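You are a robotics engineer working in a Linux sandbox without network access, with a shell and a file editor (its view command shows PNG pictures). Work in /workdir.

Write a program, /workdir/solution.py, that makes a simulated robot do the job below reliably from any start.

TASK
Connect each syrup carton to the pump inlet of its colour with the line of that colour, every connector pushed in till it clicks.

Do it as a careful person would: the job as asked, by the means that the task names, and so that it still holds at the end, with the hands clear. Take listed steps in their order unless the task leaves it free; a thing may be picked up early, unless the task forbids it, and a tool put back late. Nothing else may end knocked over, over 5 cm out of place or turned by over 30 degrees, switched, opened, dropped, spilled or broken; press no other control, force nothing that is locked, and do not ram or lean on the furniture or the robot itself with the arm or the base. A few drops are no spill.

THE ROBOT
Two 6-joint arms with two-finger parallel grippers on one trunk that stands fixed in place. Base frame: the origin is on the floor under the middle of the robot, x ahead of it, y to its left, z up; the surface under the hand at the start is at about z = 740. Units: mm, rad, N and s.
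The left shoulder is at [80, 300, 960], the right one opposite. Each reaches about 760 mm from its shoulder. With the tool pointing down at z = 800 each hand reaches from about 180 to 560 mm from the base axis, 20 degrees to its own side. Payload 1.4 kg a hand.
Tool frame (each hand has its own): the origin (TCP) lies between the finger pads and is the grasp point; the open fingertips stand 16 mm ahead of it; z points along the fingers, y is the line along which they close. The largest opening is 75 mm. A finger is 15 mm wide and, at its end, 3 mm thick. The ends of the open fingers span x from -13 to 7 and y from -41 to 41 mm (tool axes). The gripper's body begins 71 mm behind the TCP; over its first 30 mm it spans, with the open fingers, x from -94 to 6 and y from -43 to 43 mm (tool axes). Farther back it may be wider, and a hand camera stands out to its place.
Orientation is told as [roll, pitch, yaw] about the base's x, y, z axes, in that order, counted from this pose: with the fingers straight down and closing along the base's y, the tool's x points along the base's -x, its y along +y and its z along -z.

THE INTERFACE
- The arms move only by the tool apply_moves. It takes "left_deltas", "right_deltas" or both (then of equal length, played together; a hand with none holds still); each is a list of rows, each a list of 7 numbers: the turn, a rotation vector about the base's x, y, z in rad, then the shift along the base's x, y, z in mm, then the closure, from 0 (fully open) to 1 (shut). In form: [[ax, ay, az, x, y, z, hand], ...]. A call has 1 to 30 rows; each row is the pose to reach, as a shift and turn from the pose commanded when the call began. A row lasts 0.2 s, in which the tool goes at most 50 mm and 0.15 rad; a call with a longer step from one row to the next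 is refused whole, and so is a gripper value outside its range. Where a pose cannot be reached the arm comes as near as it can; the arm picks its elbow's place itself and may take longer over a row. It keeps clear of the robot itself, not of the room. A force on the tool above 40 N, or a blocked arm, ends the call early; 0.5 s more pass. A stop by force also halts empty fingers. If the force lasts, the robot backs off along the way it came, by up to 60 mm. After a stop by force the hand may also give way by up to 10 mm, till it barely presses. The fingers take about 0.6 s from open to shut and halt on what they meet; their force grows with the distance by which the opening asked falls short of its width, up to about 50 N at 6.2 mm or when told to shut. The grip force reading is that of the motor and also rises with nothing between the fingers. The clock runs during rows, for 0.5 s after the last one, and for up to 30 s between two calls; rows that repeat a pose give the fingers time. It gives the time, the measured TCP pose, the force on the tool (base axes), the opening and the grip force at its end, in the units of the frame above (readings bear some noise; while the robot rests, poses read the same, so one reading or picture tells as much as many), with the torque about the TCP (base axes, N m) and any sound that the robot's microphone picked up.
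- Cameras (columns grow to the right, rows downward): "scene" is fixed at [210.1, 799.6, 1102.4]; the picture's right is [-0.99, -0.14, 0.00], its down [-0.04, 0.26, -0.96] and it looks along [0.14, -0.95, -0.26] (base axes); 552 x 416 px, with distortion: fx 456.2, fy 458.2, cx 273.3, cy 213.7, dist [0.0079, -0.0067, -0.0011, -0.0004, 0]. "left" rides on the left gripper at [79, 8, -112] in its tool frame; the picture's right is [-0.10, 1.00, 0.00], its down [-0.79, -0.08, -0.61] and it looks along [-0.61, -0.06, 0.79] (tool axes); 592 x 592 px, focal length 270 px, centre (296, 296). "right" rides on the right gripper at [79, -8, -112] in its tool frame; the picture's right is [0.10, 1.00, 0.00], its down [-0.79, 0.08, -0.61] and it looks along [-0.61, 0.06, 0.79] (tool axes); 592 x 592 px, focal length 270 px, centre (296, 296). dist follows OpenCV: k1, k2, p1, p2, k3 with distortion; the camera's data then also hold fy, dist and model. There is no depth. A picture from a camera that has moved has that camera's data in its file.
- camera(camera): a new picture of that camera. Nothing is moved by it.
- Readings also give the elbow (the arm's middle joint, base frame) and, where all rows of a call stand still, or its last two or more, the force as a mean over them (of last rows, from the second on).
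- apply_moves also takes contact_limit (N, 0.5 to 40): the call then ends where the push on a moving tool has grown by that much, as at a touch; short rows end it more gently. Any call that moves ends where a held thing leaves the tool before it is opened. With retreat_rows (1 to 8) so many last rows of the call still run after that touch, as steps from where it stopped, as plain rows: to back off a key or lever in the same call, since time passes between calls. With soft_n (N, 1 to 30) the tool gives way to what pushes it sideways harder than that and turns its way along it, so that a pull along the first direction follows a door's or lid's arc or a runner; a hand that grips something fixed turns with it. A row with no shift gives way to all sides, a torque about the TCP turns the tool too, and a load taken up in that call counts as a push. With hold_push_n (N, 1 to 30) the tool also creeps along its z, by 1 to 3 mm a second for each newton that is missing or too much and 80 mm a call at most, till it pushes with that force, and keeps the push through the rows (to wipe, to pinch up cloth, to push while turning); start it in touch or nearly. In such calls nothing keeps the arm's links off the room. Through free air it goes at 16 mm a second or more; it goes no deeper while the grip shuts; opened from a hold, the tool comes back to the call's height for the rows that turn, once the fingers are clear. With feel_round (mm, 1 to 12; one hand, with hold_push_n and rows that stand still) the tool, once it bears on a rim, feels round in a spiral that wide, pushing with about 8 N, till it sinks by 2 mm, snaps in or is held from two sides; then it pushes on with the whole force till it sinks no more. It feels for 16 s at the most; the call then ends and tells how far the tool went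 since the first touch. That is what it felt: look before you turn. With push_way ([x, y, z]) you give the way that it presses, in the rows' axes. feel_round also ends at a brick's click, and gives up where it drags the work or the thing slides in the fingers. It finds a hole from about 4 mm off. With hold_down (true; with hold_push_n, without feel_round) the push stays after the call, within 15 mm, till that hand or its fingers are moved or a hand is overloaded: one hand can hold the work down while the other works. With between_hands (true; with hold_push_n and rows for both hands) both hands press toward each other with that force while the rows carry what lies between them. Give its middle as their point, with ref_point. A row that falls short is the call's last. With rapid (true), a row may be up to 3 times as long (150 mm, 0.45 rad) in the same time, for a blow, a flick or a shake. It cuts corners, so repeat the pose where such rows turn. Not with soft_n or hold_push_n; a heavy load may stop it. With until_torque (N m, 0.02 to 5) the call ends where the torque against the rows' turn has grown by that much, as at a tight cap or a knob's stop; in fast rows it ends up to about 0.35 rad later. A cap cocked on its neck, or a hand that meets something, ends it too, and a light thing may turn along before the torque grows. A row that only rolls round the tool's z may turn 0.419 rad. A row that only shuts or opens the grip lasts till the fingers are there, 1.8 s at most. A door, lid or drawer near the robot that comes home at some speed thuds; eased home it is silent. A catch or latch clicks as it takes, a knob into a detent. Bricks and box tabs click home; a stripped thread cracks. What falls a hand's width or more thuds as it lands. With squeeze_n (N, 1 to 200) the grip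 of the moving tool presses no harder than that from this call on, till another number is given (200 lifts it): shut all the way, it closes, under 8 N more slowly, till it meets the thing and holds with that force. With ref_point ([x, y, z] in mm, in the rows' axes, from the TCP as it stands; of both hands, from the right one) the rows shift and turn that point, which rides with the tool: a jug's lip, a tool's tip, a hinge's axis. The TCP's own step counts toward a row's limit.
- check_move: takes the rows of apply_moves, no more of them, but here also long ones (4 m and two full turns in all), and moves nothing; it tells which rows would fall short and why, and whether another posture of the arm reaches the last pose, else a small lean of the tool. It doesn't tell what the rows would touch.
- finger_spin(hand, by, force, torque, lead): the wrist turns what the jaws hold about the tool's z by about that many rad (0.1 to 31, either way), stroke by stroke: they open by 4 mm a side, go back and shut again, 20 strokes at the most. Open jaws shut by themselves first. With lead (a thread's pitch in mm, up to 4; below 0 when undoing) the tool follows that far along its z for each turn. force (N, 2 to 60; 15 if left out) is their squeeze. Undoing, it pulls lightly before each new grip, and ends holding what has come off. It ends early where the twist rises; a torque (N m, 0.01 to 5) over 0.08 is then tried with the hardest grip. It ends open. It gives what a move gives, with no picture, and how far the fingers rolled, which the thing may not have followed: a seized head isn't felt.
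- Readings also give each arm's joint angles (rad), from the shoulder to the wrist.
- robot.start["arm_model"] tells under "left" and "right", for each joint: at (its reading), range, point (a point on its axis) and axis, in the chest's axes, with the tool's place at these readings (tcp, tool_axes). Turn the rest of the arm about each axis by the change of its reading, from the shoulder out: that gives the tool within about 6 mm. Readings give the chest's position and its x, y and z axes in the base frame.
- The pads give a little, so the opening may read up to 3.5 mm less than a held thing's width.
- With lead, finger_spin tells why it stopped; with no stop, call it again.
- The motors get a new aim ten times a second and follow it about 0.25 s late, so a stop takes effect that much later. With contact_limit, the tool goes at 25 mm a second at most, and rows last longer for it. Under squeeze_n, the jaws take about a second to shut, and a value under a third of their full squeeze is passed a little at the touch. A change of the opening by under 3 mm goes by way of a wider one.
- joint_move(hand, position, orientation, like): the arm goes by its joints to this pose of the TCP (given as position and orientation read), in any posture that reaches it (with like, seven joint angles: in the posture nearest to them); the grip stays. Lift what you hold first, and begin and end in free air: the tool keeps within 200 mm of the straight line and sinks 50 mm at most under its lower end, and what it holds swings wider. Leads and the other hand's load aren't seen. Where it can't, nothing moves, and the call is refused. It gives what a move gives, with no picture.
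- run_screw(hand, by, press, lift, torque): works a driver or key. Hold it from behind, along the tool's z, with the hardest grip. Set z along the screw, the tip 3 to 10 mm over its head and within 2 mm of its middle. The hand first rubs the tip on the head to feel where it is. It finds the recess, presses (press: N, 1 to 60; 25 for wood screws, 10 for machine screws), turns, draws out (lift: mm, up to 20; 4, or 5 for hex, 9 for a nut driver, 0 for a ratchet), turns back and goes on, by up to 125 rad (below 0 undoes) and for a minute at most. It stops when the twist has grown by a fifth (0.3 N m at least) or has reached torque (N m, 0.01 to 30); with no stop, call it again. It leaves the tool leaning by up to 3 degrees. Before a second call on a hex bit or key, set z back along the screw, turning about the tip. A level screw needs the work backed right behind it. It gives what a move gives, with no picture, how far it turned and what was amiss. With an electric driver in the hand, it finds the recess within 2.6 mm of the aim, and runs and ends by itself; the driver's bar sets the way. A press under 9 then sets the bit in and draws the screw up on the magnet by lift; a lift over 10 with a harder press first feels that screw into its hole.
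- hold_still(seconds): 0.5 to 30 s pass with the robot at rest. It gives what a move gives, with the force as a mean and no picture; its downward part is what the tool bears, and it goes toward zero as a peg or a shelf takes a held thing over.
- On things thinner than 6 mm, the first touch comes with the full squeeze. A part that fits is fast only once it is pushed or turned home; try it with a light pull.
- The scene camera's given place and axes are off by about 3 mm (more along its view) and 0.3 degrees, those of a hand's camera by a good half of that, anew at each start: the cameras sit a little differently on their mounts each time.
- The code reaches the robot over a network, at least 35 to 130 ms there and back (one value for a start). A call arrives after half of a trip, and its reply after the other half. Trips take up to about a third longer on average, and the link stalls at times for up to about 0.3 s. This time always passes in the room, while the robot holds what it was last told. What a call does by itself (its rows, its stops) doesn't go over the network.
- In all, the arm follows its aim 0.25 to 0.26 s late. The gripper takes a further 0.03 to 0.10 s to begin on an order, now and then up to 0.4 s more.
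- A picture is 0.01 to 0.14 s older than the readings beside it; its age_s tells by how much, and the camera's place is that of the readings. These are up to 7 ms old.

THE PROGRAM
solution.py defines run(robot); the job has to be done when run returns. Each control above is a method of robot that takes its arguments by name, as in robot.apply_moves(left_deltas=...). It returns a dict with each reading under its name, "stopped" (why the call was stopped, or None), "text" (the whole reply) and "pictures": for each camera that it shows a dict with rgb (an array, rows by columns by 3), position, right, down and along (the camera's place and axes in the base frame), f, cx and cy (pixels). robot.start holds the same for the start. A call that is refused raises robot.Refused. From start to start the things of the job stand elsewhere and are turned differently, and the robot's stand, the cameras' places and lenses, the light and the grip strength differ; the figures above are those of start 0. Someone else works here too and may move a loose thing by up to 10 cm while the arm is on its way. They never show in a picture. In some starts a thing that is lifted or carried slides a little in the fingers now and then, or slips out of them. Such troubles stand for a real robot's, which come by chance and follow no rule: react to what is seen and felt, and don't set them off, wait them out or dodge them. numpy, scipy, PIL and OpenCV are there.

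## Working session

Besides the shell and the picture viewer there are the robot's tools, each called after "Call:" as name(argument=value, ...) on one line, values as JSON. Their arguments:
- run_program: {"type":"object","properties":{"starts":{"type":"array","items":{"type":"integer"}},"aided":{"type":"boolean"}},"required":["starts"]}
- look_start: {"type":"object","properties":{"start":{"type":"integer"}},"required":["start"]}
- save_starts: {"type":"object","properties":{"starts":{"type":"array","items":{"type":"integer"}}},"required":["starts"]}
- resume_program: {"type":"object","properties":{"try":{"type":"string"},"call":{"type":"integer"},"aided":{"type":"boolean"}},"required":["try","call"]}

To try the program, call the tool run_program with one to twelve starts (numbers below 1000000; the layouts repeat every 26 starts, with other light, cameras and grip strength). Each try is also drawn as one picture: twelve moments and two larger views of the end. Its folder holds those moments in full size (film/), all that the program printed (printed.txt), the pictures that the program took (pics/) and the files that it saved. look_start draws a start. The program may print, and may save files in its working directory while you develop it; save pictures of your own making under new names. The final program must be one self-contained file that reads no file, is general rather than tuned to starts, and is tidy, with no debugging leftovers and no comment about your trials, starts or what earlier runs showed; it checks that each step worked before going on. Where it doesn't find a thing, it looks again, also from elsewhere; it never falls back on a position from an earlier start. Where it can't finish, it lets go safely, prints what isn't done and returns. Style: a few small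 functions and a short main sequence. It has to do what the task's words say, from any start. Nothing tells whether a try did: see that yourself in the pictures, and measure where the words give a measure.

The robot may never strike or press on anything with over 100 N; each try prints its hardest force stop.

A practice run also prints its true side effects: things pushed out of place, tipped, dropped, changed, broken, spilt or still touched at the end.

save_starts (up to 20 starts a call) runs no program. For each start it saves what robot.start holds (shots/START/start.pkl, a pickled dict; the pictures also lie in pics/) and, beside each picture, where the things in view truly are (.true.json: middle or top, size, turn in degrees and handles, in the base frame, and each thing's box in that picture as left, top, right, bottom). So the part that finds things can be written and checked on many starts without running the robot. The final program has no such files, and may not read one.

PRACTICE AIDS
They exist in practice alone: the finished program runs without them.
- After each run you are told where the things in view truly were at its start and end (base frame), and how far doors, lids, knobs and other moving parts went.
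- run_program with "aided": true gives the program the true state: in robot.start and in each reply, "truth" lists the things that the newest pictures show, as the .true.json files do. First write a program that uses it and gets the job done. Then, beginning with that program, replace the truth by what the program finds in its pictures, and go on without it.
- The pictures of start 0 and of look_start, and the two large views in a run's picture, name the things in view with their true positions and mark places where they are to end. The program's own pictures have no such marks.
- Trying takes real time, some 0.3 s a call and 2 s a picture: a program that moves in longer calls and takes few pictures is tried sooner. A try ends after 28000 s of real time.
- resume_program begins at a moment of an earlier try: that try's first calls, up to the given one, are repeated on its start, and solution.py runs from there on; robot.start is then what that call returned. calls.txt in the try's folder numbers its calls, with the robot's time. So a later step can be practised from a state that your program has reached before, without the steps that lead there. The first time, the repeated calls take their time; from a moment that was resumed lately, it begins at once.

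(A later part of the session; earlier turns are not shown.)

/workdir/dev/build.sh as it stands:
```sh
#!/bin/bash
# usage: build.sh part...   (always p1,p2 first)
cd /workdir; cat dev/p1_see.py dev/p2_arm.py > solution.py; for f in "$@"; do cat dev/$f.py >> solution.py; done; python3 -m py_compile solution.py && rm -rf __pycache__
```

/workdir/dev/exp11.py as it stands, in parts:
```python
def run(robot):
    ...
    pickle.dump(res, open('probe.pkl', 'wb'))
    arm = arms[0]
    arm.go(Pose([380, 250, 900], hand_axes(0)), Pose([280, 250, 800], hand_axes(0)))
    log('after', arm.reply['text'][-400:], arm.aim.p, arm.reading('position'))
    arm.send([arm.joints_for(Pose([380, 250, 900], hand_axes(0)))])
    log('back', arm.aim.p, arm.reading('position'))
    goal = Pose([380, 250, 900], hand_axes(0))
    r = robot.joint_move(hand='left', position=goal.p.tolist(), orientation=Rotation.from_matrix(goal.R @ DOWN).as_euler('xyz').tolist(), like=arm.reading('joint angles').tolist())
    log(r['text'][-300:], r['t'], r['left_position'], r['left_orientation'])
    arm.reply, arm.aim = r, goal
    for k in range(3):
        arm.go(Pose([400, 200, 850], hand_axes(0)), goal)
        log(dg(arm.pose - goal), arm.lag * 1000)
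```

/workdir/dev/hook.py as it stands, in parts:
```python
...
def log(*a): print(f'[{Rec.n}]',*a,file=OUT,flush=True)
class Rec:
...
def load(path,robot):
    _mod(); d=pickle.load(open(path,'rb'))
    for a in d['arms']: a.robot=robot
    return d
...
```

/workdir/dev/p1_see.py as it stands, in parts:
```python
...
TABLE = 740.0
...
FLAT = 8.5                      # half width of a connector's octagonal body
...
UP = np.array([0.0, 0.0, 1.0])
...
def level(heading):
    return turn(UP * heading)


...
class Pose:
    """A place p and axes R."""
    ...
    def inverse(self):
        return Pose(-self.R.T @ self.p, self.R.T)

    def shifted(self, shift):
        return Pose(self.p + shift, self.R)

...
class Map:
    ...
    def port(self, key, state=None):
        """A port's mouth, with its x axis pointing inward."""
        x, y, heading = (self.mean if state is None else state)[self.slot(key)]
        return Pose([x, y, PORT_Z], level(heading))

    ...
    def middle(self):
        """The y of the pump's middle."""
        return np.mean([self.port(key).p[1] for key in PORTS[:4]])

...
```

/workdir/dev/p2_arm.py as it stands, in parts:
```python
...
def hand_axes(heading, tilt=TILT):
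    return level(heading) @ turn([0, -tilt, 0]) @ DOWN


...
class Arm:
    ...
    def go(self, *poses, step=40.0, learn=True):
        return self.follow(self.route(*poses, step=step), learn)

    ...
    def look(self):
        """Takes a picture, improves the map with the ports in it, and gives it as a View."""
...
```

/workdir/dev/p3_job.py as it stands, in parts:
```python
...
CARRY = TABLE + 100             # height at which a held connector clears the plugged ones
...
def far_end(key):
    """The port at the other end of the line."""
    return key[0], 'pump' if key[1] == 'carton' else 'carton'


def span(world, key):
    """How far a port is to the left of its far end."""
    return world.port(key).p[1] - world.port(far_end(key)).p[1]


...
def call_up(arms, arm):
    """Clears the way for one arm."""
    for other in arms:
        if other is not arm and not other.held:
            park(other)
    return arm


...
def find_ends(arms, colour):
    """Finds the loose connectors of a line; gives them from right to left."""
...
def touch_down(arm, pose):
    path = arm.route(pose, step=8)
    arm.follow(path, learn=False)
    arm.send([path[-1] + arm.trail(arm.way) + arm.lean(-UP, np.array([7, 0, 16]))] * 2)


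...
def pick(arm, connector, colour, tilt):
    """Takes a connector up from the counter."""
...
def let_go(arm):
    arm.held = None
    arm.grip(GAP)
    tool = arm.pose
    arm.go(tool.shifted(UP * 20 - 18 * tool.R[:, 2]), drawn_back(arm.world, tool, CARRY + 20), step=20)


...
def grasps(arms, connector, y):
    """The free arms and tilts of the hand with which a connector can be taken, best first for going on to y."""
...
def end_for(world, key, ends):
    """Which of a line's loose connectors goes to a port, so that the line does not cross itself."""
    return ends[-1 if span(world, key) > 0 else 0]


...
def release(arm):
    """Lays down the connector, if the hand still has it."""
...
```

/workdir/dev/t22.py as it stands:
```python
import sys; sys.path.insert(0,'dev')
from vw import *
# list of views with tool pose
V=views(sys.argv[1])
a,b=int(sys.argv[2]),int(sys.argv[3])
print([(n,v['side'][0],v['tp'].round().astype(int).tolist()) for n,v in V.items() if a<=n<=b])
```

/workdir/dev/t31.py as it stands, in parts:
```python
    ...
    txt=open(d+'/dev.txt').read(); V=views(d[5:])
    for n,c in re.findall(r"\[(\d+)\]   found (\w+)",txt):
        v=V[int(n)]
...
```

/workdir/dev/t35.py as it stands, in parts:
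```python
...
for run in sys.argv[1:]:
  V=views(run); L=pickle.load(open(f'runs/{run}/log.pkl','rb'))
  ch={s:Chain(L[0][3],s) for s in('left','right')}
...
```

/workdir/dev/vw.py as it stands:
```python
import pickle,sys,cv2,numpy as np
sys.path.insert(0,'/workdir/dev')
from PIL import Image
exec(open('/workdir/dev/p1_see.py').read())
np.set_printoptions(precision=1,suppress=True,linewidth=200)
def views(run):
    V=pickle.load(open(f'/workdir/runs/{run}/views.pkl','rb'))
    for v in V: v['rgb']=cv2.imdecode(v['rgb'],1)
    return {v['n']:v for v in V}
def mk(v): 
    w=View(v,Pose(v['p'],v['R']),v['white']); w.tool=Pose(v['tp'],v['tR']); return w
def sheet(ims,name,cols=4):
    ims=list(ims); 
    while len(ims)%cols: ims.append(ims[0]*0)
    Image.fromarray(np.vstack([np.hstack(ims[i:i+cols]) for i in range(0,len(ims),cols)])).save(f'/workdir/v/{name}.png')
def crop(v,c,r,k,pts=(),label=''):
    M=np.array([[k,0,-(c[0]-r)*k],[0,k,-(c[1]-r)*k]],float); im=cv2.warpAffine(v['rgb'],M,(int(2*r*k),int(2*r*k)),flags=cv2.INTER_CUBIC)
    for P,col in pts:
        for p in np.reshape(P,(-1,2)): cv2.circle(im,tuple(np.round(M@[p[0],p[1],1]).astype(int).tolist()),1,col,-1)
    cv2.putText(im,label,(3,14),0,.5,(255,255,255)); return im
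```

```bash
cd /workdir; for s in 27 28 32 33 34 35 36 38 41 45 46 51; do echo "== $s"; awk '/saved s2/{f=1} f' runs/022_start$s/dev.txt | grep -E "fetch|prefit|slid in|shut|SETBACK|PLUGGED" | cut -c1-135 | sed 's/t=[0-9]* p=.*F=/F=/' | head -11; done
```

```text
== 27
[244] fetch ('red', 'pump') left 0.84 True [-64.1 219.8 748.2] -16
[246]   prefit [ 0.1  0.3 -1.2] -2 0.81
[247]   slid in [ 0.  10.7  0. ] [-1.3  1.1 -1.7  0.5  0.6  0.1]
[253]   shut [-1.3  1.1 -2.3 -0.1  0.3 -0. ] F=[ 0.  -1.8  5.3] op=15.3
[271] PLUGGED ('red', 'pump') True 433.3 [([518.0, 289.0, 790.0], 4.0, 90), ([518.0, 9.0, 790.0], -2.0, 90)]
[280] fetch ('yellow', 'pump') right 0.84 True [ -71.5 -187.5  748.2] 22
[282]   prefit [ 2.   1.6 -0.5] 1 0.94
[283]   slid in [  0.  -52.3   0. ] [ 4.3 -5.5 -0.9 -0.6  0.1 -1.1]
[290]   shut [ 6.   2.9  2.8 -0.  -1.  -0.1] F=[-4.5 -2.6  4.9] op=15.3
[318] SETBACK the yellow line holds the hand back
[325] fetch ('yellow', 'pump') right 0.84 True [ -65.  -208.2  748. ] 3
== 28
[194] fetch ('red', 'pump') left 0.84 True [-55.8 199.7 748.5] -15
[196]   prefit [ 0.2 -0.  -0.9] 2 0.79
[197]   slid in [ 0.  43.1  0. ] [-5.2  6.6 -4.4  0.7  1.2  0.6]
[204]   shut [ 2.7 -3.5  1.8 -0.9 -1.  -0.6] F=[-4.9  3.   6.9] op=15.5
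[225] PLUGGED ('red', 'pump') True 336.4 [([469.0, 274.0, 790.0], 2.0, 90), ([468.0, 9.0, 790.0], -1.0, 90)]
[236] fetch ('yellow', 'pump') right 0.84 True [-144.8 -188.2  747.9] 48
[238]   prefit [ 2.   1.2 -0.7] -3 0.74
[239]   slid in [  0.  -52.1   0. ] [ 3.1 -2.3  2.3  0.2 -0.6 -0.1]
[243]   shut [ 2.   1.7  1.9  0.4 -1.2  0.2] F=[-0.9 -2.7  4.7] op=15.7
[244] SETBACK the yellow connector slipped out of the right hand
[250] fetch ('yellow', 'pump') right 0.84 True [-110.7 -142.2  747.9] 51
== 32
[223] fetch ('red', 'pump') left 0.84 True [-71.1 134.2 747.8] -41
[225]   prefit [ 1.8 -2.6 -0.3] 1 0.54
[226]   slid in [  0.  102.2   0. ] [ 6.5 18.3 -1.3  2.7 -0.9  3. ]
[233]   shut [11.3 10.3  6.3  1.5 -2.9  3.2] F=[-2.8  9.3 10.8] op=0.0
[235] SETBACK the red connector was not gripped
[237] fetch ('red', 'pump') left 0.84 True [-88.1 116.  747.8] -47
[239]   prefit [ 0.7 -0.9 -0.5] -2 0.82
[240]   slid in [ 0.  24.3  0. ] [-1.3 -8.8  2.6 -1.  -0.3 -0.9]
[246]   shut [ 2.  -0.7  1.1 -0.2 -0.6  0.1] F=[-1.1  2.   4.8] op=15.3
[280] PLUGGED ('red', 'pump') True 449.7 [([517.0, 274.0, 790.0], 3.0, 91), ([518.0, 8.0, 790.0], -1.0, 90)]
[285] fetch ('yellow', 'pump') right 0.84 True [ -75.8 -188.2  747.8] 20
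== 33
[236] fetch ('red', 'pump') left 0.84 True [-157.2  140.4  748.3] -67
[238]   prefit [ 0.7 -1.6  0.2] -1 0.59
[239]   slid in [  0.  102.2   0. ] [ 1.8  1.9 -0.1 -0.1 -0.5  0.4]
[244]   shut [-1.2  0.8 -0.8 -0.4 -0.  -0.4] F=[-0.7 -0.8  4.2] op=15.5
[255] SETBACK the red line holds the hand back
[266] SETBACK a connector is out of reach
[271] fetch ('yellow', 'pump') right 0.84 True [ -67.8 -154.6  747.6] 30
[273]   prefit [ 0.7  1.3 -0.5] 2 0.58
[274]   slid in [  0.  -85.3   0. ] [  1.4 -14.   -0.2  -1.6   0.2  -2.3]
[281]   shut [ 3.2 -3.8  1.  -0.5 -1.4 -0.9] F=[ 0.3 -3.3  5.2] op=15.3
[301] PLUGGED ('yellow', 'pump') True 482.6 [([519.0, -313.0, 790.0], -3.0, 90), ([518.0, -48.0, 790.0], 1.0, 90)]
== 34
[238] fetch ('red', 'pump') left 0.84 True [-60.8 190.2 748.3] -20
[240]   prefit [ 2.9 -0.4 -0.6] 1 0.79
[241]   slid in [ 0.  39.2  0. ] [ 3.   5.8  1.8  0.4 -0.4  0.8]
[248]   shut [ 7.  -4.3  8.9 -1.1 -2.6 -1.1] F=[-2.2  1.5  7.7] op=10.9
[250] SETBACK the red connector was not gripped
[252] fetch ('red', 'pump') left 0.84 True [-57.4 191.4 748.3] -22
[254]   prefit [ 1.4  1.2 -0.7] 3 0.74
[255]   slid in [ 0. 38.  0.] [-3.5  3.7 -2.4  0.5  1.   0.4]
[259]   shut [ 6.8 -1.9  6.3 -0.9 -2.1 -0.6] F=[-1.4 -0.5  6.2] op=15.1
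[296] SETBACK the red connector slipped out of the left hand
[320] SETBACK no loose red connector was found
== 35
[268] fetch ('red', 'pump') left 0.84 True [-63.5 205.4 748.3] -22
[270]   prefit [ 1.5 -1.1 -1. ] 0 0.83
[271]   slid in [ 0.  34.7  0. ] [ 0.1  2.7 -1.2  0.6  0.5  0.6]
[277]   shut [ 7.2 -2.5  5.1 -0.6 -1.4  0.4] F=[-4.   1.9  6.1] op=15.6
[291] SETBACK the red line holds the hand back
[298] fetch ('red', 'pump') right 0.84 True [-67.8 214.8 748.1] -1
[301]   prefit [ 0.7 -1.5  0.2] 1 0.94
[302]   slid in [ 0.  25.4  0. ] [ 1.7  1.9 -4.3 -0.2 -0.5  0.1]
[309]   shut [ 0.8  2.1  1.6  0.1 -0.9  0.5] F=[-1.8 -6.1  6. ] op=15.6
[333] PLUGGED ('red', 'pump') True 501.6 [([469.0, 236.0, 790.0], 3.0, 90), ([468.0, -42.0, 790.0], -1.0, 90)]
[337] fetch ('yellow', 'pump') right 0.84 True [ -65.3 -191.2  748.2] 19
== 36
[271] fetch ('red', 'pump') left 0.84 True [-32.8 324.6 748. ] -26
[273]   prefit [ 0.3 -3.5 -0.6] -2 0.81
[274]   slid in [ 0.  37.7  0. ] [-0.1  6.6 -1.5 -0.1 -0.3  0.6]
[281]   shut [ 3.2  2.2 10.   0.1 -1.3 -0.2] F=[-2.2  2.5 12.6] op=0.0
[283] SETBACK the red connector was not gripped
[287] fetch ('red', 'pump') left 0.84 True [-26.6 352.1 748. ] -16
[289]   prefit [ 1.1 -2.4 -0.6] -1 1.0
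[290]   slid in [ 0.  10.2  0. ] [ 3.  -1.   3.  -0.3 -0.7 -0.1]
[296]   shut [-1.   0.1  5.2  0.1  0.5  0.3] F=[-0.3 -1.6 12.4] op=15.2
[326] PLUGGED ('red', 'pump') True 501.1 [([518.0, 109.0, 790.0], -2.0, 90), ([518.0, 383.0, 790.0], 3.0, 90)]
[329] fetch ('yellow', 'pump') right 0.84 True [ -64.9 -200.6  748.2] 19
== 38
[229] fetch ('red', 'pump') left 0.84 True [-72.2 140.5 748.1] -37
[231]   prefit [-0.6 -0.1 -0.5] 0 0.52
[232]   slid in [ 0.  89.5  0. ] [ 7.3 15.4  1.4  1.4 -0.7  3.1]
[239]   shut [11.6  5.9 10.5 -0.  -2.7  2.1] F=[-5.1  6.8 11.9] op=4.8
[241] SETBACK the red connector was not gripped
[245] fetch ('red', 'pump') left 0.84 True [-59.3 153.4 748.3] -33
[247]   prefit [-3.8  1.4 -0.6] -1 0.71
[248]   slid in [ 0.  76.7  0. ] [-1.2  4.3 -1.8  0.1  0.3  0.6]
[253]   shut [ 9.8 -0.5  8.9 -0.9 -2.5  1.1] F=[0.  3.2 8.3] op=11.2
[255] SETBACK the red connector was not gripped
[269] fetch ('red', 'pump') left 0.84 True [-56.2 163.8 748.3] -33
== 41
[236] fetch ('red', 'pump') left 0.84 True [-157.7  139.3  748.4] -68
[238]   prefit [-1.7 -4.4 -0.2] 3 0.43
[239]   slid in [ 0.  87.5  0. ] [ 1.9 -1.8  4.9 -1.4  0.4  0.1]
[243]   shut [-1.4  2.4 -1.8 -0.3 -0.   0.1] F=[-0.4  0.3 -0.9] op=7.8
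[245] SETBACK the red connector was not gripped
[247] fetch ('red', 'pump') left 0.84 True [-114.5  149.9  747.6] -51
[249]   prefit [-2.1  1.7  0. ] 0 0.57
[250]   slid in [ 0. 77.  0.] [-11.    3.5 -10.6   1.3   2.9   0.6]
[257]   shut [11.5 -3.  12.7 -1.5 -3.1  0.4] F=[-0.5  1.8  5.6] op=0.0
[259] SETBACK the red connector was not gripped
[261] fetch ('red', 'pump') left 0.84 True [-107.2  150.1  747.5] -47
== 45
[247] fetch ('red', 'pump') right 0.84 True [-79.8 187.8 748.2] -29
[250]   prefit [ 0.9 -2.4 -1.5] -1 0.94
[251]   slid in [ 0.  52.1  0. ] [ -7.1 -12.2 -15.7  -4.3   0.4   1.2]
[256]   shut [ 1.7  1.5 -2.1  0.1 -0.5  0.3] F=[-3.4 -7.4  5. ] op=15.5
[261] SETBACK the red line is caught
[269] fetch ('red', 'pump') right 0.84 True [-63.4 218.8 748.2] -17
[272]   prefit [ 1.  -1.4 -0.9] -1 1.0
[273]   slid in [ 0.  21.1  0. ] [ 0.2 -0.7 -3.7 -0.2  0.1 -0.2]
[277]   shut [ 0.7 -1.9 -1.8 -0.1 -0.2 -0.2] F=[-0.8 -2.4  3.5] op=15.5
[315] PLUGGED ('red', 'pump') True 492.3 [([467.0, 192.0, 790.0], 3.0, 90), ([468.0, -91.0, 790.0], -1.0, 90)]
[321] fetch ('yellow', 'pump') right 0.84 True [ -76.4 -186.1  748.2] 26
== 46
[223] fetch ('red', 'pump') right 0.84 True [-59.6 193.8 748.3] -14
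[226]   prefit [ 1.2  0.8 -0.8] 1 0.97
[227]   slid in [ 0.  35.1  0. ] [-5.   0.1 -6.9 -0.9  0.8  0.6]
[234]   shut [ 3.5  4.5 11.4  0.4 -3.2 -0.5] F=[-5.  -9.6  7.9] op=0.0
[236] SETBACK the red connector was not gripped
[239] fetch ('red', 'pump') left 0.84 True [-55.6 194.1 748.2] -18
[241]   prefit [ 1.3  0.8 -0.3] 1 0.82
[242]   slid in [ 0.  34.8  0. ] [ 5.4  4.   3.5  0.4 -0.9  0.8]
[249]   shut [ 6.  -3.8  7.7 -1.2 -2.   0.3] F=[-1.   2.4  8. ] op=15.0
[268] PLUGGED ('red', 'pump') True 398.3 [([519.0, 225.0, 790.0], 2.0, 90), ([518.0, -41.0, 790.0], -2.0, 89)]
[273] fetch ('yellow', 'pump') right 0.84 True [-123.6 -149.   748.5] 52
== 51
[359] fetch ('red', 'pump') left 0.84 True [-128.   106.6  748.1] -63
[361]   prefit [ 1.6 -1.4 -0.5] -2 1.0
[362]   slid in [ 0.  33.9  0. ] [ 4.7 -0.6  2.9 -0.3 -1.1  0.3]
[366]   shut [-0.3  0.3 -1.7  0.   0.1  0.1] F=[-3.2  2.8  5.5] op=15.3
[385] PLUGGED ('red', 'pump') True 489.5 [([519.0, 225.0, 790.0], 2.0, 90), ([518.0, -42.0, 790.0], -1.0, 90)]
[388] fetch ('yellow', 'pump') right 0.84 True [ -42.5 -199.   748.2] 12
[390]   prefit [ 1.2  0.8 -0.9] 0 0.74
[391]   slid in [  0.  -42.2   0. ] [ 2.6 -5.4  4.8 -0.3 -0.9 -1.1]
[398]   shut [ 9.3  4.2 11.3  1.6 -3.3  1.2] F=[-3.7 -2.9  9.8] op=0.0
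[400] SETBACK the yellow connector was not gripped
[402] fetch ('yellow', 'pump') right 0.84 True [ -40.  -196.5  748. ] 14
```

```bash
cd /workdir; cat dev/t23.py; for s in 32 33 34 38 41 51; do python3 dev/t22.py 022_start$s 220 250 | tr '\n' ' '; echo; done
```

```text
import sys; sys.path.insert(0,'dev')
from vw import *
ims=[]
for a in sys.argv[2:]:
    r,ns=a.split(':'); V=views(r)
    for n in ns.split(','):
        im=np.ascontiguousarray(V[int(n)]['rgb'][::-1,::-1]); cv2.putText(im,r[4:]+' '+n,(5,20),0,.7,(255,255,255),2); ims.append(cv2.resize(im,(440,440),interpolation=cv2.INTER_AREA))
sheet(ims,'a',int(sys.argv[1]))
[(223, 'l', [399, 147, 891]), (225, 'l', [438, 227, 810]), (237, 'l', [389, 104, 887]), (239, 'l', [423, 131, 813])] 
[(221, 'l', [444, 61, 783]), (232, 'l', [387, 170, 891]), (234, 'l', [332, 145, 892]), (236, 'l', [332, 72, 890]), (238, 'l', [350, 238, 813]), (250, 'l', [432, 54, 843])] 
[(222, 'r', [463, -44, 784]), (232, 'l', [403, 228, 892]), (234, 'l', [340, 139, 888]), (236, 'l', [432, 255, 887]), (238, 'l', [436, 179, 889]), (240, 'l', [455, 270, 810])] 
[(229, 'l', [400, 205, 895]), (231, 'l', [445, 223, 814]), (243, 'l', [394, 120, 892]), (245, 'l', [441, 169, 890]), (247, 'l', [458, 225, 815])] 
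[(222, 'l', [450, 66, 781]), (232, 'l', [399, 152, 897]), (234, 'l', [337, 148, 893]), (236, 'l', [339, 75, 889]), (238, 'l', [358, 222, 817]), (247, 'l', [392, 119, 890]), (249, 'l', [389, 217, 810])] 
[(244, 'r', [371, -70, 973]), (247, 'l', [406, 40, 890]), (249, 'l', [408, 115, 891])] 
```

```bash
cd /workdir; python3 dev/t23.py 4 022_start32:223,225 022_start33:232,236 022_start34:238,240 022_start38:229,231 022_start41:232,236 022_start46:223,226
```

```text
(no output)
```

View /workdir/v/a.png

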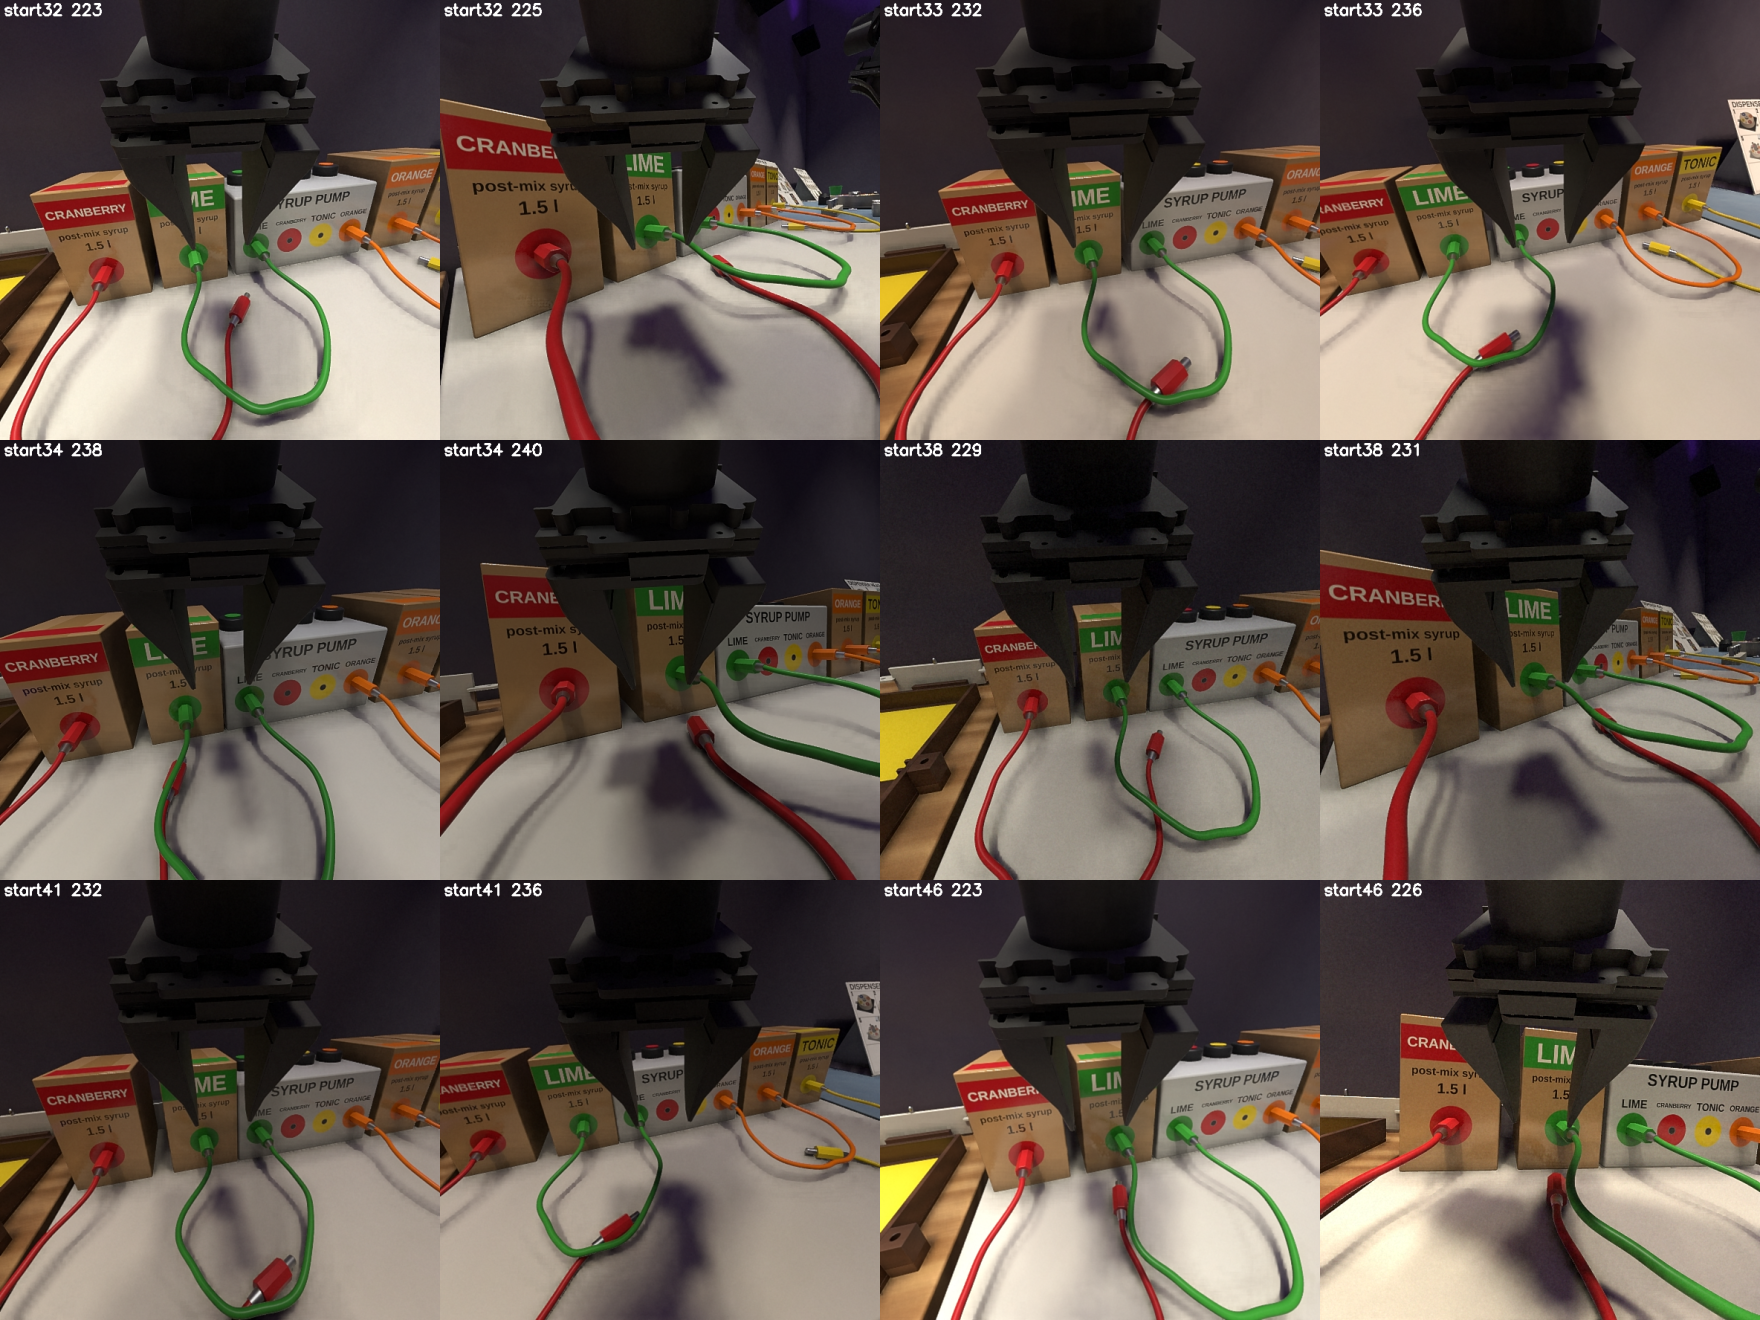

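```bash
cd /workdir; cat > dev/t24.py <<'E'
# trace of the outer free ends: t24.py RUN_startS colour
import sys,pickle,re,numpy as np
run,col=sys.argv[1:3]
L=pickle.load(open(f'runs/{run}/log.pkl','rb')); D=open(f'runs/{run}/dev.txt').read().split('\n')
ports=eval(re.search(r'ports (\[.*\])',[d for d in D if ' ports ' in d][0]).group(1))
face=ports[0][1][0]; mid=np.mean([p[1][1] for p in ports[:4]])
ev={int(re.match(r'\[(\d+)\]',d).group(1)):re.sub(r"[(),']",'',d.split('] ',1)[1])[:26] for d in D if re.match(r'\[\d+\] (fetch|PLUGGED|aside|SETBACK|hang|landed|dragged|saved)',d)}
last=None; pend=''
for n,name,kw,r in L:
    if n in ev: pend=ev[n]
    t=[c for c in (r.get('truth') or []) if c['name']==col+' connector']
    if len(t)==2:
        t.sort(key=lambda c:abs(c['centre'][1]-mid))
        p=np.r_[np.array(t[0]['centre'])-[face,mid,740],t[0]['yaw']-90]
        if last is None or np.abs(p-last)[:3].max()>9:
            print(n,f"t={r.get('t',0):.0f}",p.round().astype(int).tolist(),pend,end=' | '); last=p
    if 'saved s2' in pend: break
print()
E
for s in 32 33 38 41 51 34; do echo "== $s"; python3 dev/t24.py 022_start$s red; done
```

```text
== 32
0 t=0 [-153, 210, 9, 24]  | 71 t=107 [-106, 182, 8, -7] fetch red carton left 0.5  | 85 t=126 [-96, 180, 10, -35] fetch red carton left 0.84 | 90 t=132 [-86, 172, 9, -25] fetch red carton left 0.84 | 123 t=195 [-64, 132, 8, -40] hang t=195 p=[ 407.4 -291. | 
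== 33
0 t=0 [-166, 184, 8, -23]  | 62 t=91 [-150, 194, 10, -64] dragged [[474.0 356.0 831. | 68 t=98 [-135, 186, 8, -48] dragged [[474.0 356.0 831. | 129 t=203 [-137, 138, 8, -68] fetch orange carton right  | 
== 38
0 t=0 [-85, 189, 9, 39]  | 69 t=106 [-48, 172, 11, -4] fetch red carton left 0.84 | 71 t=109 [-54, 187, 11, -34] dragged [[471.0 359.0 833. | 73 t=112 [-62, 209, 9, -7] dragged [[471.0 359.0 833. | 86 t=132 [-56, 198, 11, -21] dragged [[471.0 359.0 833. | 93 t=142 [-59, 209, 10, -8] dragged [[471.0 359.0 833. | 134 t=220 [-72, 135, 8, -38] hang t=220 p=[ 407.4 -290. | 
== 41
0 t=0 [-165, 104, 8, -7]  | 77 t=107 [-166, 120, 10, -57] fetch red carton left 0.84 | 78 t=108 [-149, 172, 10, -65] dragged [[473.0 363.0 832. | 79 t=109 [-136, 186, 10, -51] dragged [[473.0 363.0 832. | 87 t=119 [-140, 176, 9, -46] dragged [[473.0 363.0 832. | 118 t=170 [-145, 162, 8, -59] fetch orange carton left 0 | 119 t=172 [-150, 136, 8, -67] fetch orange carton left 0 | 
== 51
0 t=0 [-160, 195, 9, -26]  | 68 t=97 [-146, 198, 9, -29] dragged [[470.0 304.0 830. | 71 t=100 [-154, 184, 10, -47] dragged [[470.0 304.0 830. | 238 t=258 [-164, 176, 10, -62] SETBACK the green line is  | 265 t=300 [-134, 104, 8, -61] hang t=300 p=[ 410.5 -344. | 
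== 34
0 t=0 [-92, 192, 8, 6]  | 81 t=124 [-91, 213, 10, -38] dragged [[471.0 410.0 829. | 87 t=131 [-70, 192, 8, -17] dragged [[471.0 410.0 829. | 
```

```bash
cd /workdir; grep -E "^\[(10[5-9]|11[0-9]|12[0-9])\]" runs/022_start32/dev.txt | cut -c1-170 | head -30; echo; grep -E "^\[(12[4-9]|13[0-6])\]" runs/022_start38/dev.txt | cut -c1-170 | head -20; python3 dev/t22.py 022_start32 95 150;  python3 dev/t22.py 022_start38 100 150
```

```text
[106]   found orange [([457.0, 167.0], -21, 0.84), ([426.0, 88.0], -21, 1.0)]
[106] rank ('orange', 'carton') True [0, 0]
[109]   found green [([379.0, -97.0], -11, 0.8), ([397.0, -15.0], -12, 1.0)]
[109] rank ('green', 'carton') True [0, 0]
[112]   found orange [([457.0, 167.0], -20, 0.97), ([425.0, 88.0], -21, 0.97)]
[112] fetch ('orange', 'carton') right 0.84 True [-101.   108.4  748.3] -21
[115]   prefit [ 1.1 -0.4 -0.5] 0 0.8
[116]    settle [ 3.   1.4  5.3  1.  -0.3 -0.2]
[117]    settle [-2.4 -0.6  0.  -0.1 -0.3  0.1]
[118]    settle [-0.2 -0.7  0.3  0.1 -0.  -0.4]
[121]   shut [-0.3 -0.5 -1.7 -0.6  0.   0.5] t=187 p=[411.4  92.8 755.4] F=[0.4 0.7 4.1] op=15.6
[123] hang t=195 p=[ 407.4 -291.7 1134.6] F=[5.9 0.9 6.5] op=15.6
[125]   found green [([397.0, -16.0], -12, 0.98), ([379.0, -98.0], -14, 0.66)]
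[127]   found green [([397.0, -15.0], -12, 0.92)]
[129]   found green [([397.0, -15.0], -12, 0.88), ([378.0, -98.0], -13, 0.7)]
[129] fetch ('green', 'carton') left 0.84 True [-129.9    4.7  747.7] -12

[126]   prefit [ 1.  -1.9 -0. ] 0 0.52
[127]    settle [-2.5  5.8  2.4  0.7 -0.8  0.2]
[128]    settle [-1.7  4.6  0.9  0.1 -0.3  0.4]
[129]    settle [ 1.6  1.8 -1.3  0.3 -0.3  0.1]
[132]   shut [-0.6  0.3  1.6  0.3  0.2  0. ] t=212 p=[406.6  76.2 758.7] F=[-3.4 -2.8  5.3] op=15.6
[134] hang t=220 p=[ 407.4 -290.3 1127.9] F=[4.9 1.2 4.4] op=15.6
[136]   found green [([458.0, -17.0], -12, 0.89), ([448.0, -98.0], -10, 0.65)]
[(100, 'l', [403, 184, 899]), (103, 'r', [356, -19, 970]), (106, 'l', [401, 61, 893]), (109, 'r', [396, -89, 892]), (112, 'l', [396, 127, 889]), (115, 'r', [411, 97, 820]), (125, 'l', [397, -54, 889]), (127, 'l', [351, -71, 888]), (129, 'l', [355, -95, 890]), (131, 'l', [380, -8, 811]), (140, 'l', [446, 108, 840]), (143, 'l', [455, 149, 784])]
[(103, 'l', [402, 195, 892]), (106, 'r', [358, -13, 964]), (109, 'l', [404, 63, 888]), (112, 'r', [395, -88, 885]), (114, 'r', [338, -178, 887]), (117, 'l', [434, 11, 893]), (120, 'r', [431, -60, 891]), (123, 'l', [395, 97, 887]), (126, 'r', [407, 76, 815]), (136, 'l', [404, -56, 898]), (138, 'l', [424, -38, 892]), (140, 'l', [440, -13, 810]), (149, 'l', [448, 116, 843])]
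```

```bash
cd /workdir
grep -h "saved s1" runs/022_start{34,27,33}/dev.txt
cat > dev/e30.py <<'E'

def run(robot):
    robot=Rec(robot)
    import glob
    t=robot.start['t']
    for path in glob.glob('/workdir/runs/022_start*/s1.pkl'):
        d=load(path,robot)
        if abs(d['arms'][0].reply['t']-t)<1.5 and np.abs(np.array(d['arms'][0].reply['left_position'])-robot.start['left_position']).max()<2: break
    arms=d['arms']; world=arms[0].world; log(path)
    def B(col):
        t=[c for c in robot.truth if c['name']==col+' connector']; t.sort(key=lambda c:c['centre'][2])
        return (np.array(t[0]['centre'])-[world.face(),world.middle(),740]).round().tolist(),t[0]['yaw']-90
    for col in ('red','yellow'):
      key=(col,'carton'); y,out=world.port(key).p[1],np.sign(span(world,key))
      for over,inb,back,head in ((0,50,80,0),(1,50,80,0),(1,40,110,-20),(1,40,55,-20),(1,30,130,-30),(1,40,60,10),(0,40,110,0)):
        try:
            c=end_for(world,far_end(key),find_ends(arms,col))
            arm,tilt=grasps(arms,c,y)[0]
            pick(call_up(arms,arm),c,col,tilt)
            tool=Pose([world.face()-back,y-out*inb,TABLE+FLAT],level(out*np.radians(head)))@arm.held.inverse()
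            if over: arm.go(Pose([world.face()-100,y+out*35,CARRY],hand_axes(0)),step=25)
            arm.go(tool.shifted(UP*70),tool.shifted(UP*20),step=25); touch_down(arm,tool); b0=B(col)
            let_go(arm); arm.look(); b1=B(col); robot.hold_still(seconds=10)
            log('RES',col,(over,295-inb,back,head),b0,b1,B(col))
        except Setback as e:
            log('RES fail',e)
            for a in arms:
                if a.held: release(a)
E
dev/build.sh hook p3_job e30 tail
```

```text
[98] saved s1
[115] saved s1
[78] saved s1
```

Call:
resume_program(try="022_start33", call=78, aided=true)

```text
start 33: the program ran to its end; ended at 583 s after 238 calls; force stops 0; side effects: none; picture: runs/023_start33/film.png
truly, at the start (base frame, mm): red syrup line middle [267.0, 245.0, 743.0]; red connector middle [380.0, 242.0, 748.0], turned 67.0 degrees; red connector middle [347.0, 165.0, 748.0], turned 67.0 degrees; green syrup line middle [315.0, -136.0, 746.0]; green connector middle [407.0, -71.0, 748.0], turned 104.0 degrees; green connector middle [427.0, -146.0, 748.0], turned 106.0 degrees; orange syrup line middle [370.0, 85.0, 744.0]; orange connector middle [463.0, 24.0, 748.0], turned 76.0 degrees; orange connector middle [484.0, 106.0, 748.0], turned 75.0 degrees; yellow syrup line middle [280.0, -202.0, 744.0]; yellow connector middle [353.0, -285.0, 748.0], turned 64.0 degrees; yellow connector middle [394.0, -216.0, 749.0], turned 62.0 degrees; lime syrup carton middle [602.0, 163.0, 820.0], turned -90.0 degrees; orange syrup carton middle [602.0, -203.0, 820.0], turned -90.0 degrees; cranberry syrup carton middle [602.0, 275.0, 820.0], turned -90.0 degrees; tonic syrup carton middle [602.0, -315.0, 820.0], turned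 -90.0 degrees
truly, at the end (base frame, mm): red syrup line middle [393.0, 246.0, 758.0]; red connector middle [518.0, 276.0, 790.0], turned 89.0 degrees; red connector middle [472.0, 158.0, 749.0], turned 66.0 degrees; green syrup line middle [323.0, -296.0, 746.0]; green connector middle [434.0, -241.0, 748.0], turned 136.0 degrees; orange syrup line middle [374.0, 89.0, 744.0]; orange connector middle [463.0, 24.0, 748.0], turned 73.0 degrees; orange connector middle [485.0, 93.0, 748.0], turned 65.0 degrees; yellow syrup line middle [388.0, -312.0, 757.0]; yellow connector middle [519.0, -315.0, 790.0], turned 91.0 degrees; yellow connector middle [455.0, -259.0, 750.0], turned 99.0 degrees; tonic syrup carton middle [603.0, -315.0, 820.0], turned -90.0 degrees; orange syrup carton middle [602.0, -203.0, 820.0], turned -90.0 degrees; valve sleeve middle [322.0, -522.0, 760.0], turned 90.0 degrees; napkin caddy middle [467.0, 482.0, 758.0], turned -90.0 degrees; cranberry syrup carton middle [603.0, 275.0, 820.0], turned -90.0 degrees
```

```bash
cd /workdir; grep -E "RES|pkl|>>" runs/023_start33/dev.txt | cut -c1-200
```

```text
[0] /workdir/runs/022_start33/s1.pkl
[16] RES red (0, 245, 80, 0) ([-65.0, 248.0, 9.0], -1.0) ([-36.0, 203.0, 9.0], -15.0) ([-36.0, 201.0, 8.0], -15.0)
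[34] RES red (1, 245, 80, 0) ([-65.0, 246.0, 8.0], -1.0) ([-38.0, 204.0, 8.0], -15.0) ([-38.0, 204.0, 8.0], -14.0)
[51] RES red (1, 255, 110, -20) ([-92.0, 255.0, 10.0], -20.0) ([-59.0, 173.0, 8.0], -30.0) ([-59.0, 173.0, 8.0], -30.0)
[69] RES red (1, 255, 55, -20) ([-38.0, 256.0, 9.0], -20.0) ([-21.0, 231.0, 8.0], -1.0) ([-21.0, 231.0, 8.0], -1.0)
[87] RES red (1, 265, 130, -30) ([-113.0, 265.0, 9.0], -30.0) ([-73.0, 159.0, 8.0], -39.0) ([-73.0, 159.0, 8.0], -39.0)
[105] RES red (1, 255, 60, 10) ([-43.0, 255.0, 8.0], 10.0) ([-21.0, 203.0, 8.0], -11.0) ([-21.0, 203.0, 8.0], -11.0)
[121] RES red (0, 255, 110, 0) ([-91.0, 256.0, 9.0], 0.0) ([-44.0, 178.0, 9.0], -24.0) ([-44.0, 178.0, 9.0], -24.0)
[138] RES yellow (0, 245, 80, 0) ([-69.0, -242.0, 10.0], 2.0) ([-70.0, -214.0, 10.0], 22.0) ([-70.0, -214.0, 10.0], 22.0)
[156] RES yellow (1, 245, 80, 0) ([-67.0, -243.0, 11.0], 3.0) ([-65.0, -233.0, 9.0], 12.0) ([-65.0, -233.0, 9.0], 12.0)
[174] RES yellow (1, 255, 110, -20) ([-94.0, -251.0, 15.0], 20.0) ([-87.0, -236.0, 9.0], 28.0) ([-87.0, -236.0, 9.0], 28.0)
[184] RES fail the yellow connector was not gripped
[204] RES yellow (1, 265, 130, -30) ([-108.0, -263.0, 19.0], 30.0) ([-143.0, -217.0, 8.0], 63.0) ([-143.0, -217.0, 8.0], 63.0)
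[221] RES yellow (1, 255, 60, 10) ([-42.0, -250.0, 19.0], -9.0) ([-38.0, -243.0, 12.0], -2.0) ([-38.0, -243.0, 12.0], -2.0)
[238] RES yellow (0, 255, 110, 0) ([-92.0, -254.0, 19.0], -1.0) ([-60.0, -239.0, 10.0], 9.0) ([-60.0, -239.0, 10.0], 9.0)
```

```bash
cd /workdir; show(){ awk -F'[][]' -v a=$2 -v b=$3 '$2>=a && $2<=b' runs/$1/dev.txt | grep -vE "settle|carry" | cut -c1-${4:-190}; }; show 022_start51 84 128; echo; show 022_start46 100 135
```

```text
[87]   found orange [([483.0, 79.0], -24, 0.97), ([447.0, 2.0], -25, 0.97)]
[87] rank ('orange', 'carton') True [0, 0]
[90]   found green [([407.0, -252.0], 47, 0.7)]
[92]   found green [([355.0, -194.0], 39, 0.84), ([407.0, -252.0], 46, 1.0)]
[92] rank ('green', 'carton') False [0, 0]
[94]   found green [([354.0, -194.0], 40, 0.34), ([408.0, -252.0], 47, 1.0)]
[96]   found green [([355.0, -194.0], 39, 0.83), ([407.0, -252.0], 46, 0.94)]
[96] fetch ('green', 'carton') right 0.84 True [-182.8 -122.9  747.7] 39
[98]   prefit [ 3.3  2.7 -1.3] 1 0.95
[102]   shut [-2.2 -0.7 -2.1 -0.1  0.3  0.1] t=148 p=[ 343.7 -202.   755. ] F=[-2.3  1.5  3.9] op=15.3
[105] hang t=158 p=[ 364.4  113.1 1062.5] F=[-0.8 -6.1 -1.6] op=15.3
[106]   >> apply_moves None ['left hand out of reach, approached as far as the arm can: row 5 (row 5: the arm would meet the other arm; short by 18.0 mm and 0.017 rad)']
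[109]   found orange [([447.0, 2.0], -26, 0.95), ([483.0, 78.0], -24, 0.89)]
[110]   >> apply_moves None ['left hand out of reach, approached as far as the arm can: row 1 (row 1: the arm would meet the other arm; short by 4.0 mm and 0.0 rad)']
[113]   found orange [([447.0, 2.0], -26, 0.91), ([483.0, 78.0], -25, 0.89)]
[114]   >> apply_moves None ['left hand out of reach, approached as far as the arm can: row 1 (row 1: the arm would meet the other arm; short by 6.0 mm and 0.0 rad)']
[117]   found orange [([446.0, 2.0], -25, 0.91), ([483.0, 78.0], -25, 0.89)]
[117] fetch ('orange', 'carton') left 0.84 False [-91.2  72.9 748.5] -25
[118]   >> apply_moves None ['left hand out of reach, approached as far as the arm can: row 2 (row 2: the arm would meet the other arm; short by 12.0 mm and 0.035 rad)']
[121]   prefit [-0.   0.2 -0.1] -1 0.91
[122]   >> apply_moves None ['left hand out of reach, approached as far as the arm can: row 2 (row 2: the arm would meet the other arm; short by 37.0 mm and 0.07 rad)']
[124]   >> apply_moves None ['left hand out of reach, approached as far as the arm can: row 1 (row 1: the arm would meet the other arm; short by 46.0 mm and 0.087 rad)']
[127]   >> apply_moves None ['left hand out of reach, approached as far as the arm can: row 1 (row 1: the arm would meet the other arm; short by 4.0 mm and 0.0 rad)']

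[100]   found green [([429.0, -204.0], 0, 1.0), ([451.0, -255.0], 12, 1.0)]
[100] fetch ('green', 'carton') right 0.84 True [ -99.2 -133.4  747.8] 0
[102]   prefit [ 1.3  0.7 -0.1] 0 0.82
[107]   shut [-1.6  0.3 -3.5 -0.   0.3 -0.1] t=157 p=[ 412.9 -202.6  753.6] F=[-3.2 -3.1  5.5] op=15.4
[109] hang t=165 p=[ 365.3  111.8 1055.9] F=[-4.  -8.9 -5. ] op=15.4
[110]   >> apply_moves None ['left hand out of reach, approached as far as the arm can: row 5 (row 5: the arm would meet the other arm; short by 8.0 mm and 0.0 rad)']
[113]   found orange [([489.0, -84.0], 27, 1.0), ([449.0, -30.0], 19, 1.0)]
[114]   >> apply_moves None ['left hand out of reach, approached as far as the arm can: row 2 (row 2: the arm would meet the other arm; short by 23.0 mm and 0.017 rad)']
[117]   found orange [([489.0, -84.0], 26, 1.0), ([448.0, -30.0], 17, 1.0)]
[118]   >> apply_moves None ['left hand out of reach, approached as far as the arm can: row 3 (row 3: the arm would meet the other arm; short by 44.0 mm and 0.035 rad)']
[121]   found orange [([489.0, -84.0], 26, 1.0), ([448.0, -30.0], 17, 1.0)]
[121] SETBACK a connector is out of reach
[124] landed [([443.0, 102.0, 857.0], 0.0, 90), ([407.0, -21.0, 750.0], -35.0, 82)]
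[126]   held [ 0.  -1.3 -0.6 -0.   0.5 -0. ] 0.76 ['redp', 'yelp', 'grep']
[129]   hole None [528.2 101.3 790. ] 1.3
[131]   held [-0.   0.1 -0.1  0.   0.   0. ] 0.79 ['orap', 'yelp', 'redp', 'grep']
[134]   hole [ 0.  -0.5  0.2] [528.2 101.2 790. ] 1.3
```

```bash
cd /workdir; show(){ awk -F'[][]' -v a=$2 -v b=$3 '$2>=a && $2<=b' runs/$1/dev.txt | grep -vE "settle|carry|push|at face" | cut -c1-${4:-190}; }; show 022_start28 243 362 160; python3 dev/t22.py 022_start28 236 362
```

```text
[243]   shut [ 2.   1.7  1.9  0.4 -1.2  0.2] t=359 p=[ 325.5 -215.3  759. ] F=[-0.9 -2.7  4.7] op=15.7
[244]   >> apply_moves stopped in row 11 (right hand): the held thing left the tool; the commanded pose is now the measured one ['heard: thud']
[244] SETBACK the yellow connector slipped out of the right hand
[248]   found yellow [([367.0, -161.0], 51, 0.61)]
[250]   found yellow [([367.0, -161.0], 51, 0.94)]
[250] fetch ('yellow', 'pump') right 0.84 True [-110.7 -142.2  747.9] 51
[252]   prefit [ 2.1  0.3 -0.4] 0 0.58
[253]   slid in [  0.  -98.2   0. ] [ 4.5 -5.   0.1 -0.7 -0.2 -1.4]
[260]   shut [ 9.   4.   9.   1.  -2.8  0. ] t=386 p=[ 366.  -169.3  766.1] F=[ 0.  -1.9  9. ] op=15.2
[266]   held [-0.  -1.   1.6  0.  -4.   0. ] 0.63 ['yelp']
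[271]   hole [-0.   1.   0.5] [477.8 -47.1 790. ] 0.0
[279] MISS ('yellow', 'pump') [([468.0, -314.0, 790.0], -3.0, 90), ([455.0, -47.0, 782.0], -2.0, 86)]
[283]   held [-0.  -0.1  0.5 -0.  -2.   0. ] 0.62 ['yelp']
[287]   hole None [477.8 -47.1 790. ] 0.0
[289]   held [-0.   2.3  1.  -0.  -2.  -0. ] 0.6 ['yelp']
[292]   hole [-0.   1.  -0.2] [477.8 -47.2 790. ] 0.0
[297] MISS ('yellow', 'pump') [([468.0, -314.0, 790.0], -3.0, 90), ([455.0, -47.0, 773.0], -1.0, 86)]
[301]   held [-0.  -1.4  0.1 -0.  -0.5 -0. ] 0.6 ['yelp']
[304]   hole [-0.   0.5  0. ] [477.8 -47.2 790. ] 0.0
[312] MISS ('yellow', 'pump') [([468.0, -314.0, 790.0], -3.0, 90), ([455.0, -49.0, 777.0], -1.0, 86)]
[316]   held [ 0.  -0.5 -0.3 -0.  -1.5 -0. ] 0.52 ['yelp']
[319]   hole [-0.   1.  -0.2] [477.8 -47.2 790. ] 0.0
[327] MISS ('yellow', 'pump') [([468.0, -313.0, 790.0], -3.0, 90), ([455.0, -45.0, 776.0], 0.0, 88)]
[331]   held [-0.1 -0.7  0.8 -0.  -0.9 -0. ] 0.48 ['yelp']
[335]   hole [-0.   1.   0.8] [477.7 -47.1 790. ] 0.0
[343] MISS ('yellow', 'pump') [([468.0, -313.0, 790.0], -3.0, 90), ([455.0, -46.0, 772.0], 0.0, 89)]
[347]   held [-0.  -0.5 -0.   0.   0.   0. ] 0.52 ['yelp']
[351]   hole None [477.7 -47.2 790. ] 0.0
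[353]   held [ 0.   1.5 -0.4  0.   4.   0. ] 0.56 ['yelp']
[356]   hole [-0.   0.2 -0.5] [477.7 -47.2 790. ] 0.0
[360]   >> apply_moves None ['heard: snap']
[(236, 'r', [318, -255, 890]), (238, 'r', [318, -271, 814]), (248, 'r', [350, -205, 890]), (250, 'r', [341, -136, 890]), (252, 'r', [357, -271, 813]), (266, 'r', [401, -92, 837]), (271, 'r', [419, -44, 794]), (283, 'r', [406, -92, 836]), (287, 'r', [419, -42, 794]), (289, 'r', [406, -105, 838]), (292, 'r', [418, -45, 791]), (301, 'r', [408, -92, 840]), (304, 'r', [421, -46, 790]), (316, 'r', [411, -93, 842]), (319, 'r', [422, -44, 791]), (331, 'r', [415, -89, 846]), (335, 'r', [420, -44, 789]), (347, 'r', [413, -90, 845]), (351, 'r', [419, -41, 790]), (353, 'r', [408, -103, 840]), (356, 'r', [418, -48, 792])]
```

```bash
cd /workdir; show(){ awk -F'[][]' -v a=$2 -v b=$3 '$2>=a && $2<=b' runs/$1/dev.txt | grep -vE "carry|found" | cut -c1-${4:-190}; }; show 022_start27 290 320 130; echo; show 022_start35 277 292 130
```

```text
[290]   shut [ 6.   2.9  2.8 -0.  -1.  -0.1] t=459 p=[ 457.7 -209.9  759.9] F=[-4.5 -2.6  4.9] op=15.3
[296]   held [ 0.  -1.1  0.3 -0.  -0.5  0. ] 0.67 ['yelp']
[298]    settle [ 3.3 -1.5  2.5 -0.8 -0.1  0.3]
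[299]   hole [-0.   0.5  0.2] [536.  -48.8 790. ] 0.0
[300]    settle [-1.5 -1.2 -2.5 -0.6  0.2  0.1]
[301]    settle [-2.8 -1.8 -4.2 -0.5  0.4  0.1]
[302]    settle [ 1.2 -1.4 -0.6 -0.4  0.2 -0.1]
[303]    settle [-0.2 -0.4 -2.   0.1  0.5  0.4]
[304]   at face [-0.6 -0.7  5. ]
[305]   push 19 [1.  0.5 6. ] [0.3 0.  0.2] [-8.  -0.9 -0.1]
[306]   >> apply_moves stopped in row 9 (right hand): the arm was blocked; the commanded pose is now the measured one []
[306]   push 27 [ 0.8 -0.9  7.1] [-0.  -0.1  0.3] [-1.2 -1.4 -0.4]
[307]   push 0 [-1.5  1.3  5.6] [0.  0.2 0.6] [-2.5 -2.5 -0.8]
[307] MISS ('yellow', 'pump') [([519.0, -314.0, 790.0], -3.0, 90), ([505.0, -47.0, 795.0], 0.0, 90)]
[308]   push -3 [-28.9  -3.7 -14.4] [-2.7  5.2  1.6] [2.6 1.  0.5]
[311]   held [-0.  -0.5  0.3 -0.  -0.6 -0. ] 0.65 ['yelp']
[313]    settle [-0.4  0.8  2.8 -0.2 -0.   0.2]
[314]   hole [-0.   1.   0.5] [536.  -48.8 790. ] 0.0
[315]    settle [-0.6 -1.1  1.3 -0.1 -0.  -0.2]
[316]    settle [ 0.3 -1.3  0.  -0.   0.1 -0.3]
[317]    settle [ 2.7  2.5  1.   0.1 -0.   0.2]
[318]    settle [ 0.  -2.4 -3.9 -0.2  0.3  0.1]
[318] SETBACK the yellow line holds the hand back

[277]   shut [ 7.2 -2.5  5.1 -0.6 -1.4  0.4] t=417 p=[421.  137.3 762.2] F=[-4.   1.9  6.1] op=15.6
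[283]   held [-0.   1.2 -0.4 -0.   0.9  0. ] 0.75 ['yelp', 'redp']
[285]    settle [ 1.2  3.   2.3  1.1 -0.1 -0.2]
[286]    settle [-0.6  0.1  1.1  0.5  0.2 -0.2]
[287]   hole [-0.   0.7  0.8] [490.6 -42.4 790. ] 0.0
[288]    settle [-1.1  0.5 -3.6  0.7  0.1 -0.1]
[289]    settle [-0.6  1.9 -4.5  0.7  0.4 -0. ]
[290]    settle [-0.8  1.1 -4.3  0.2  0.7  0. ]
[291]    settle [-2.7  2.3 -6.5  0.6  0.5 -0.1]
[291] SETBACK the red line holds the hand back
```

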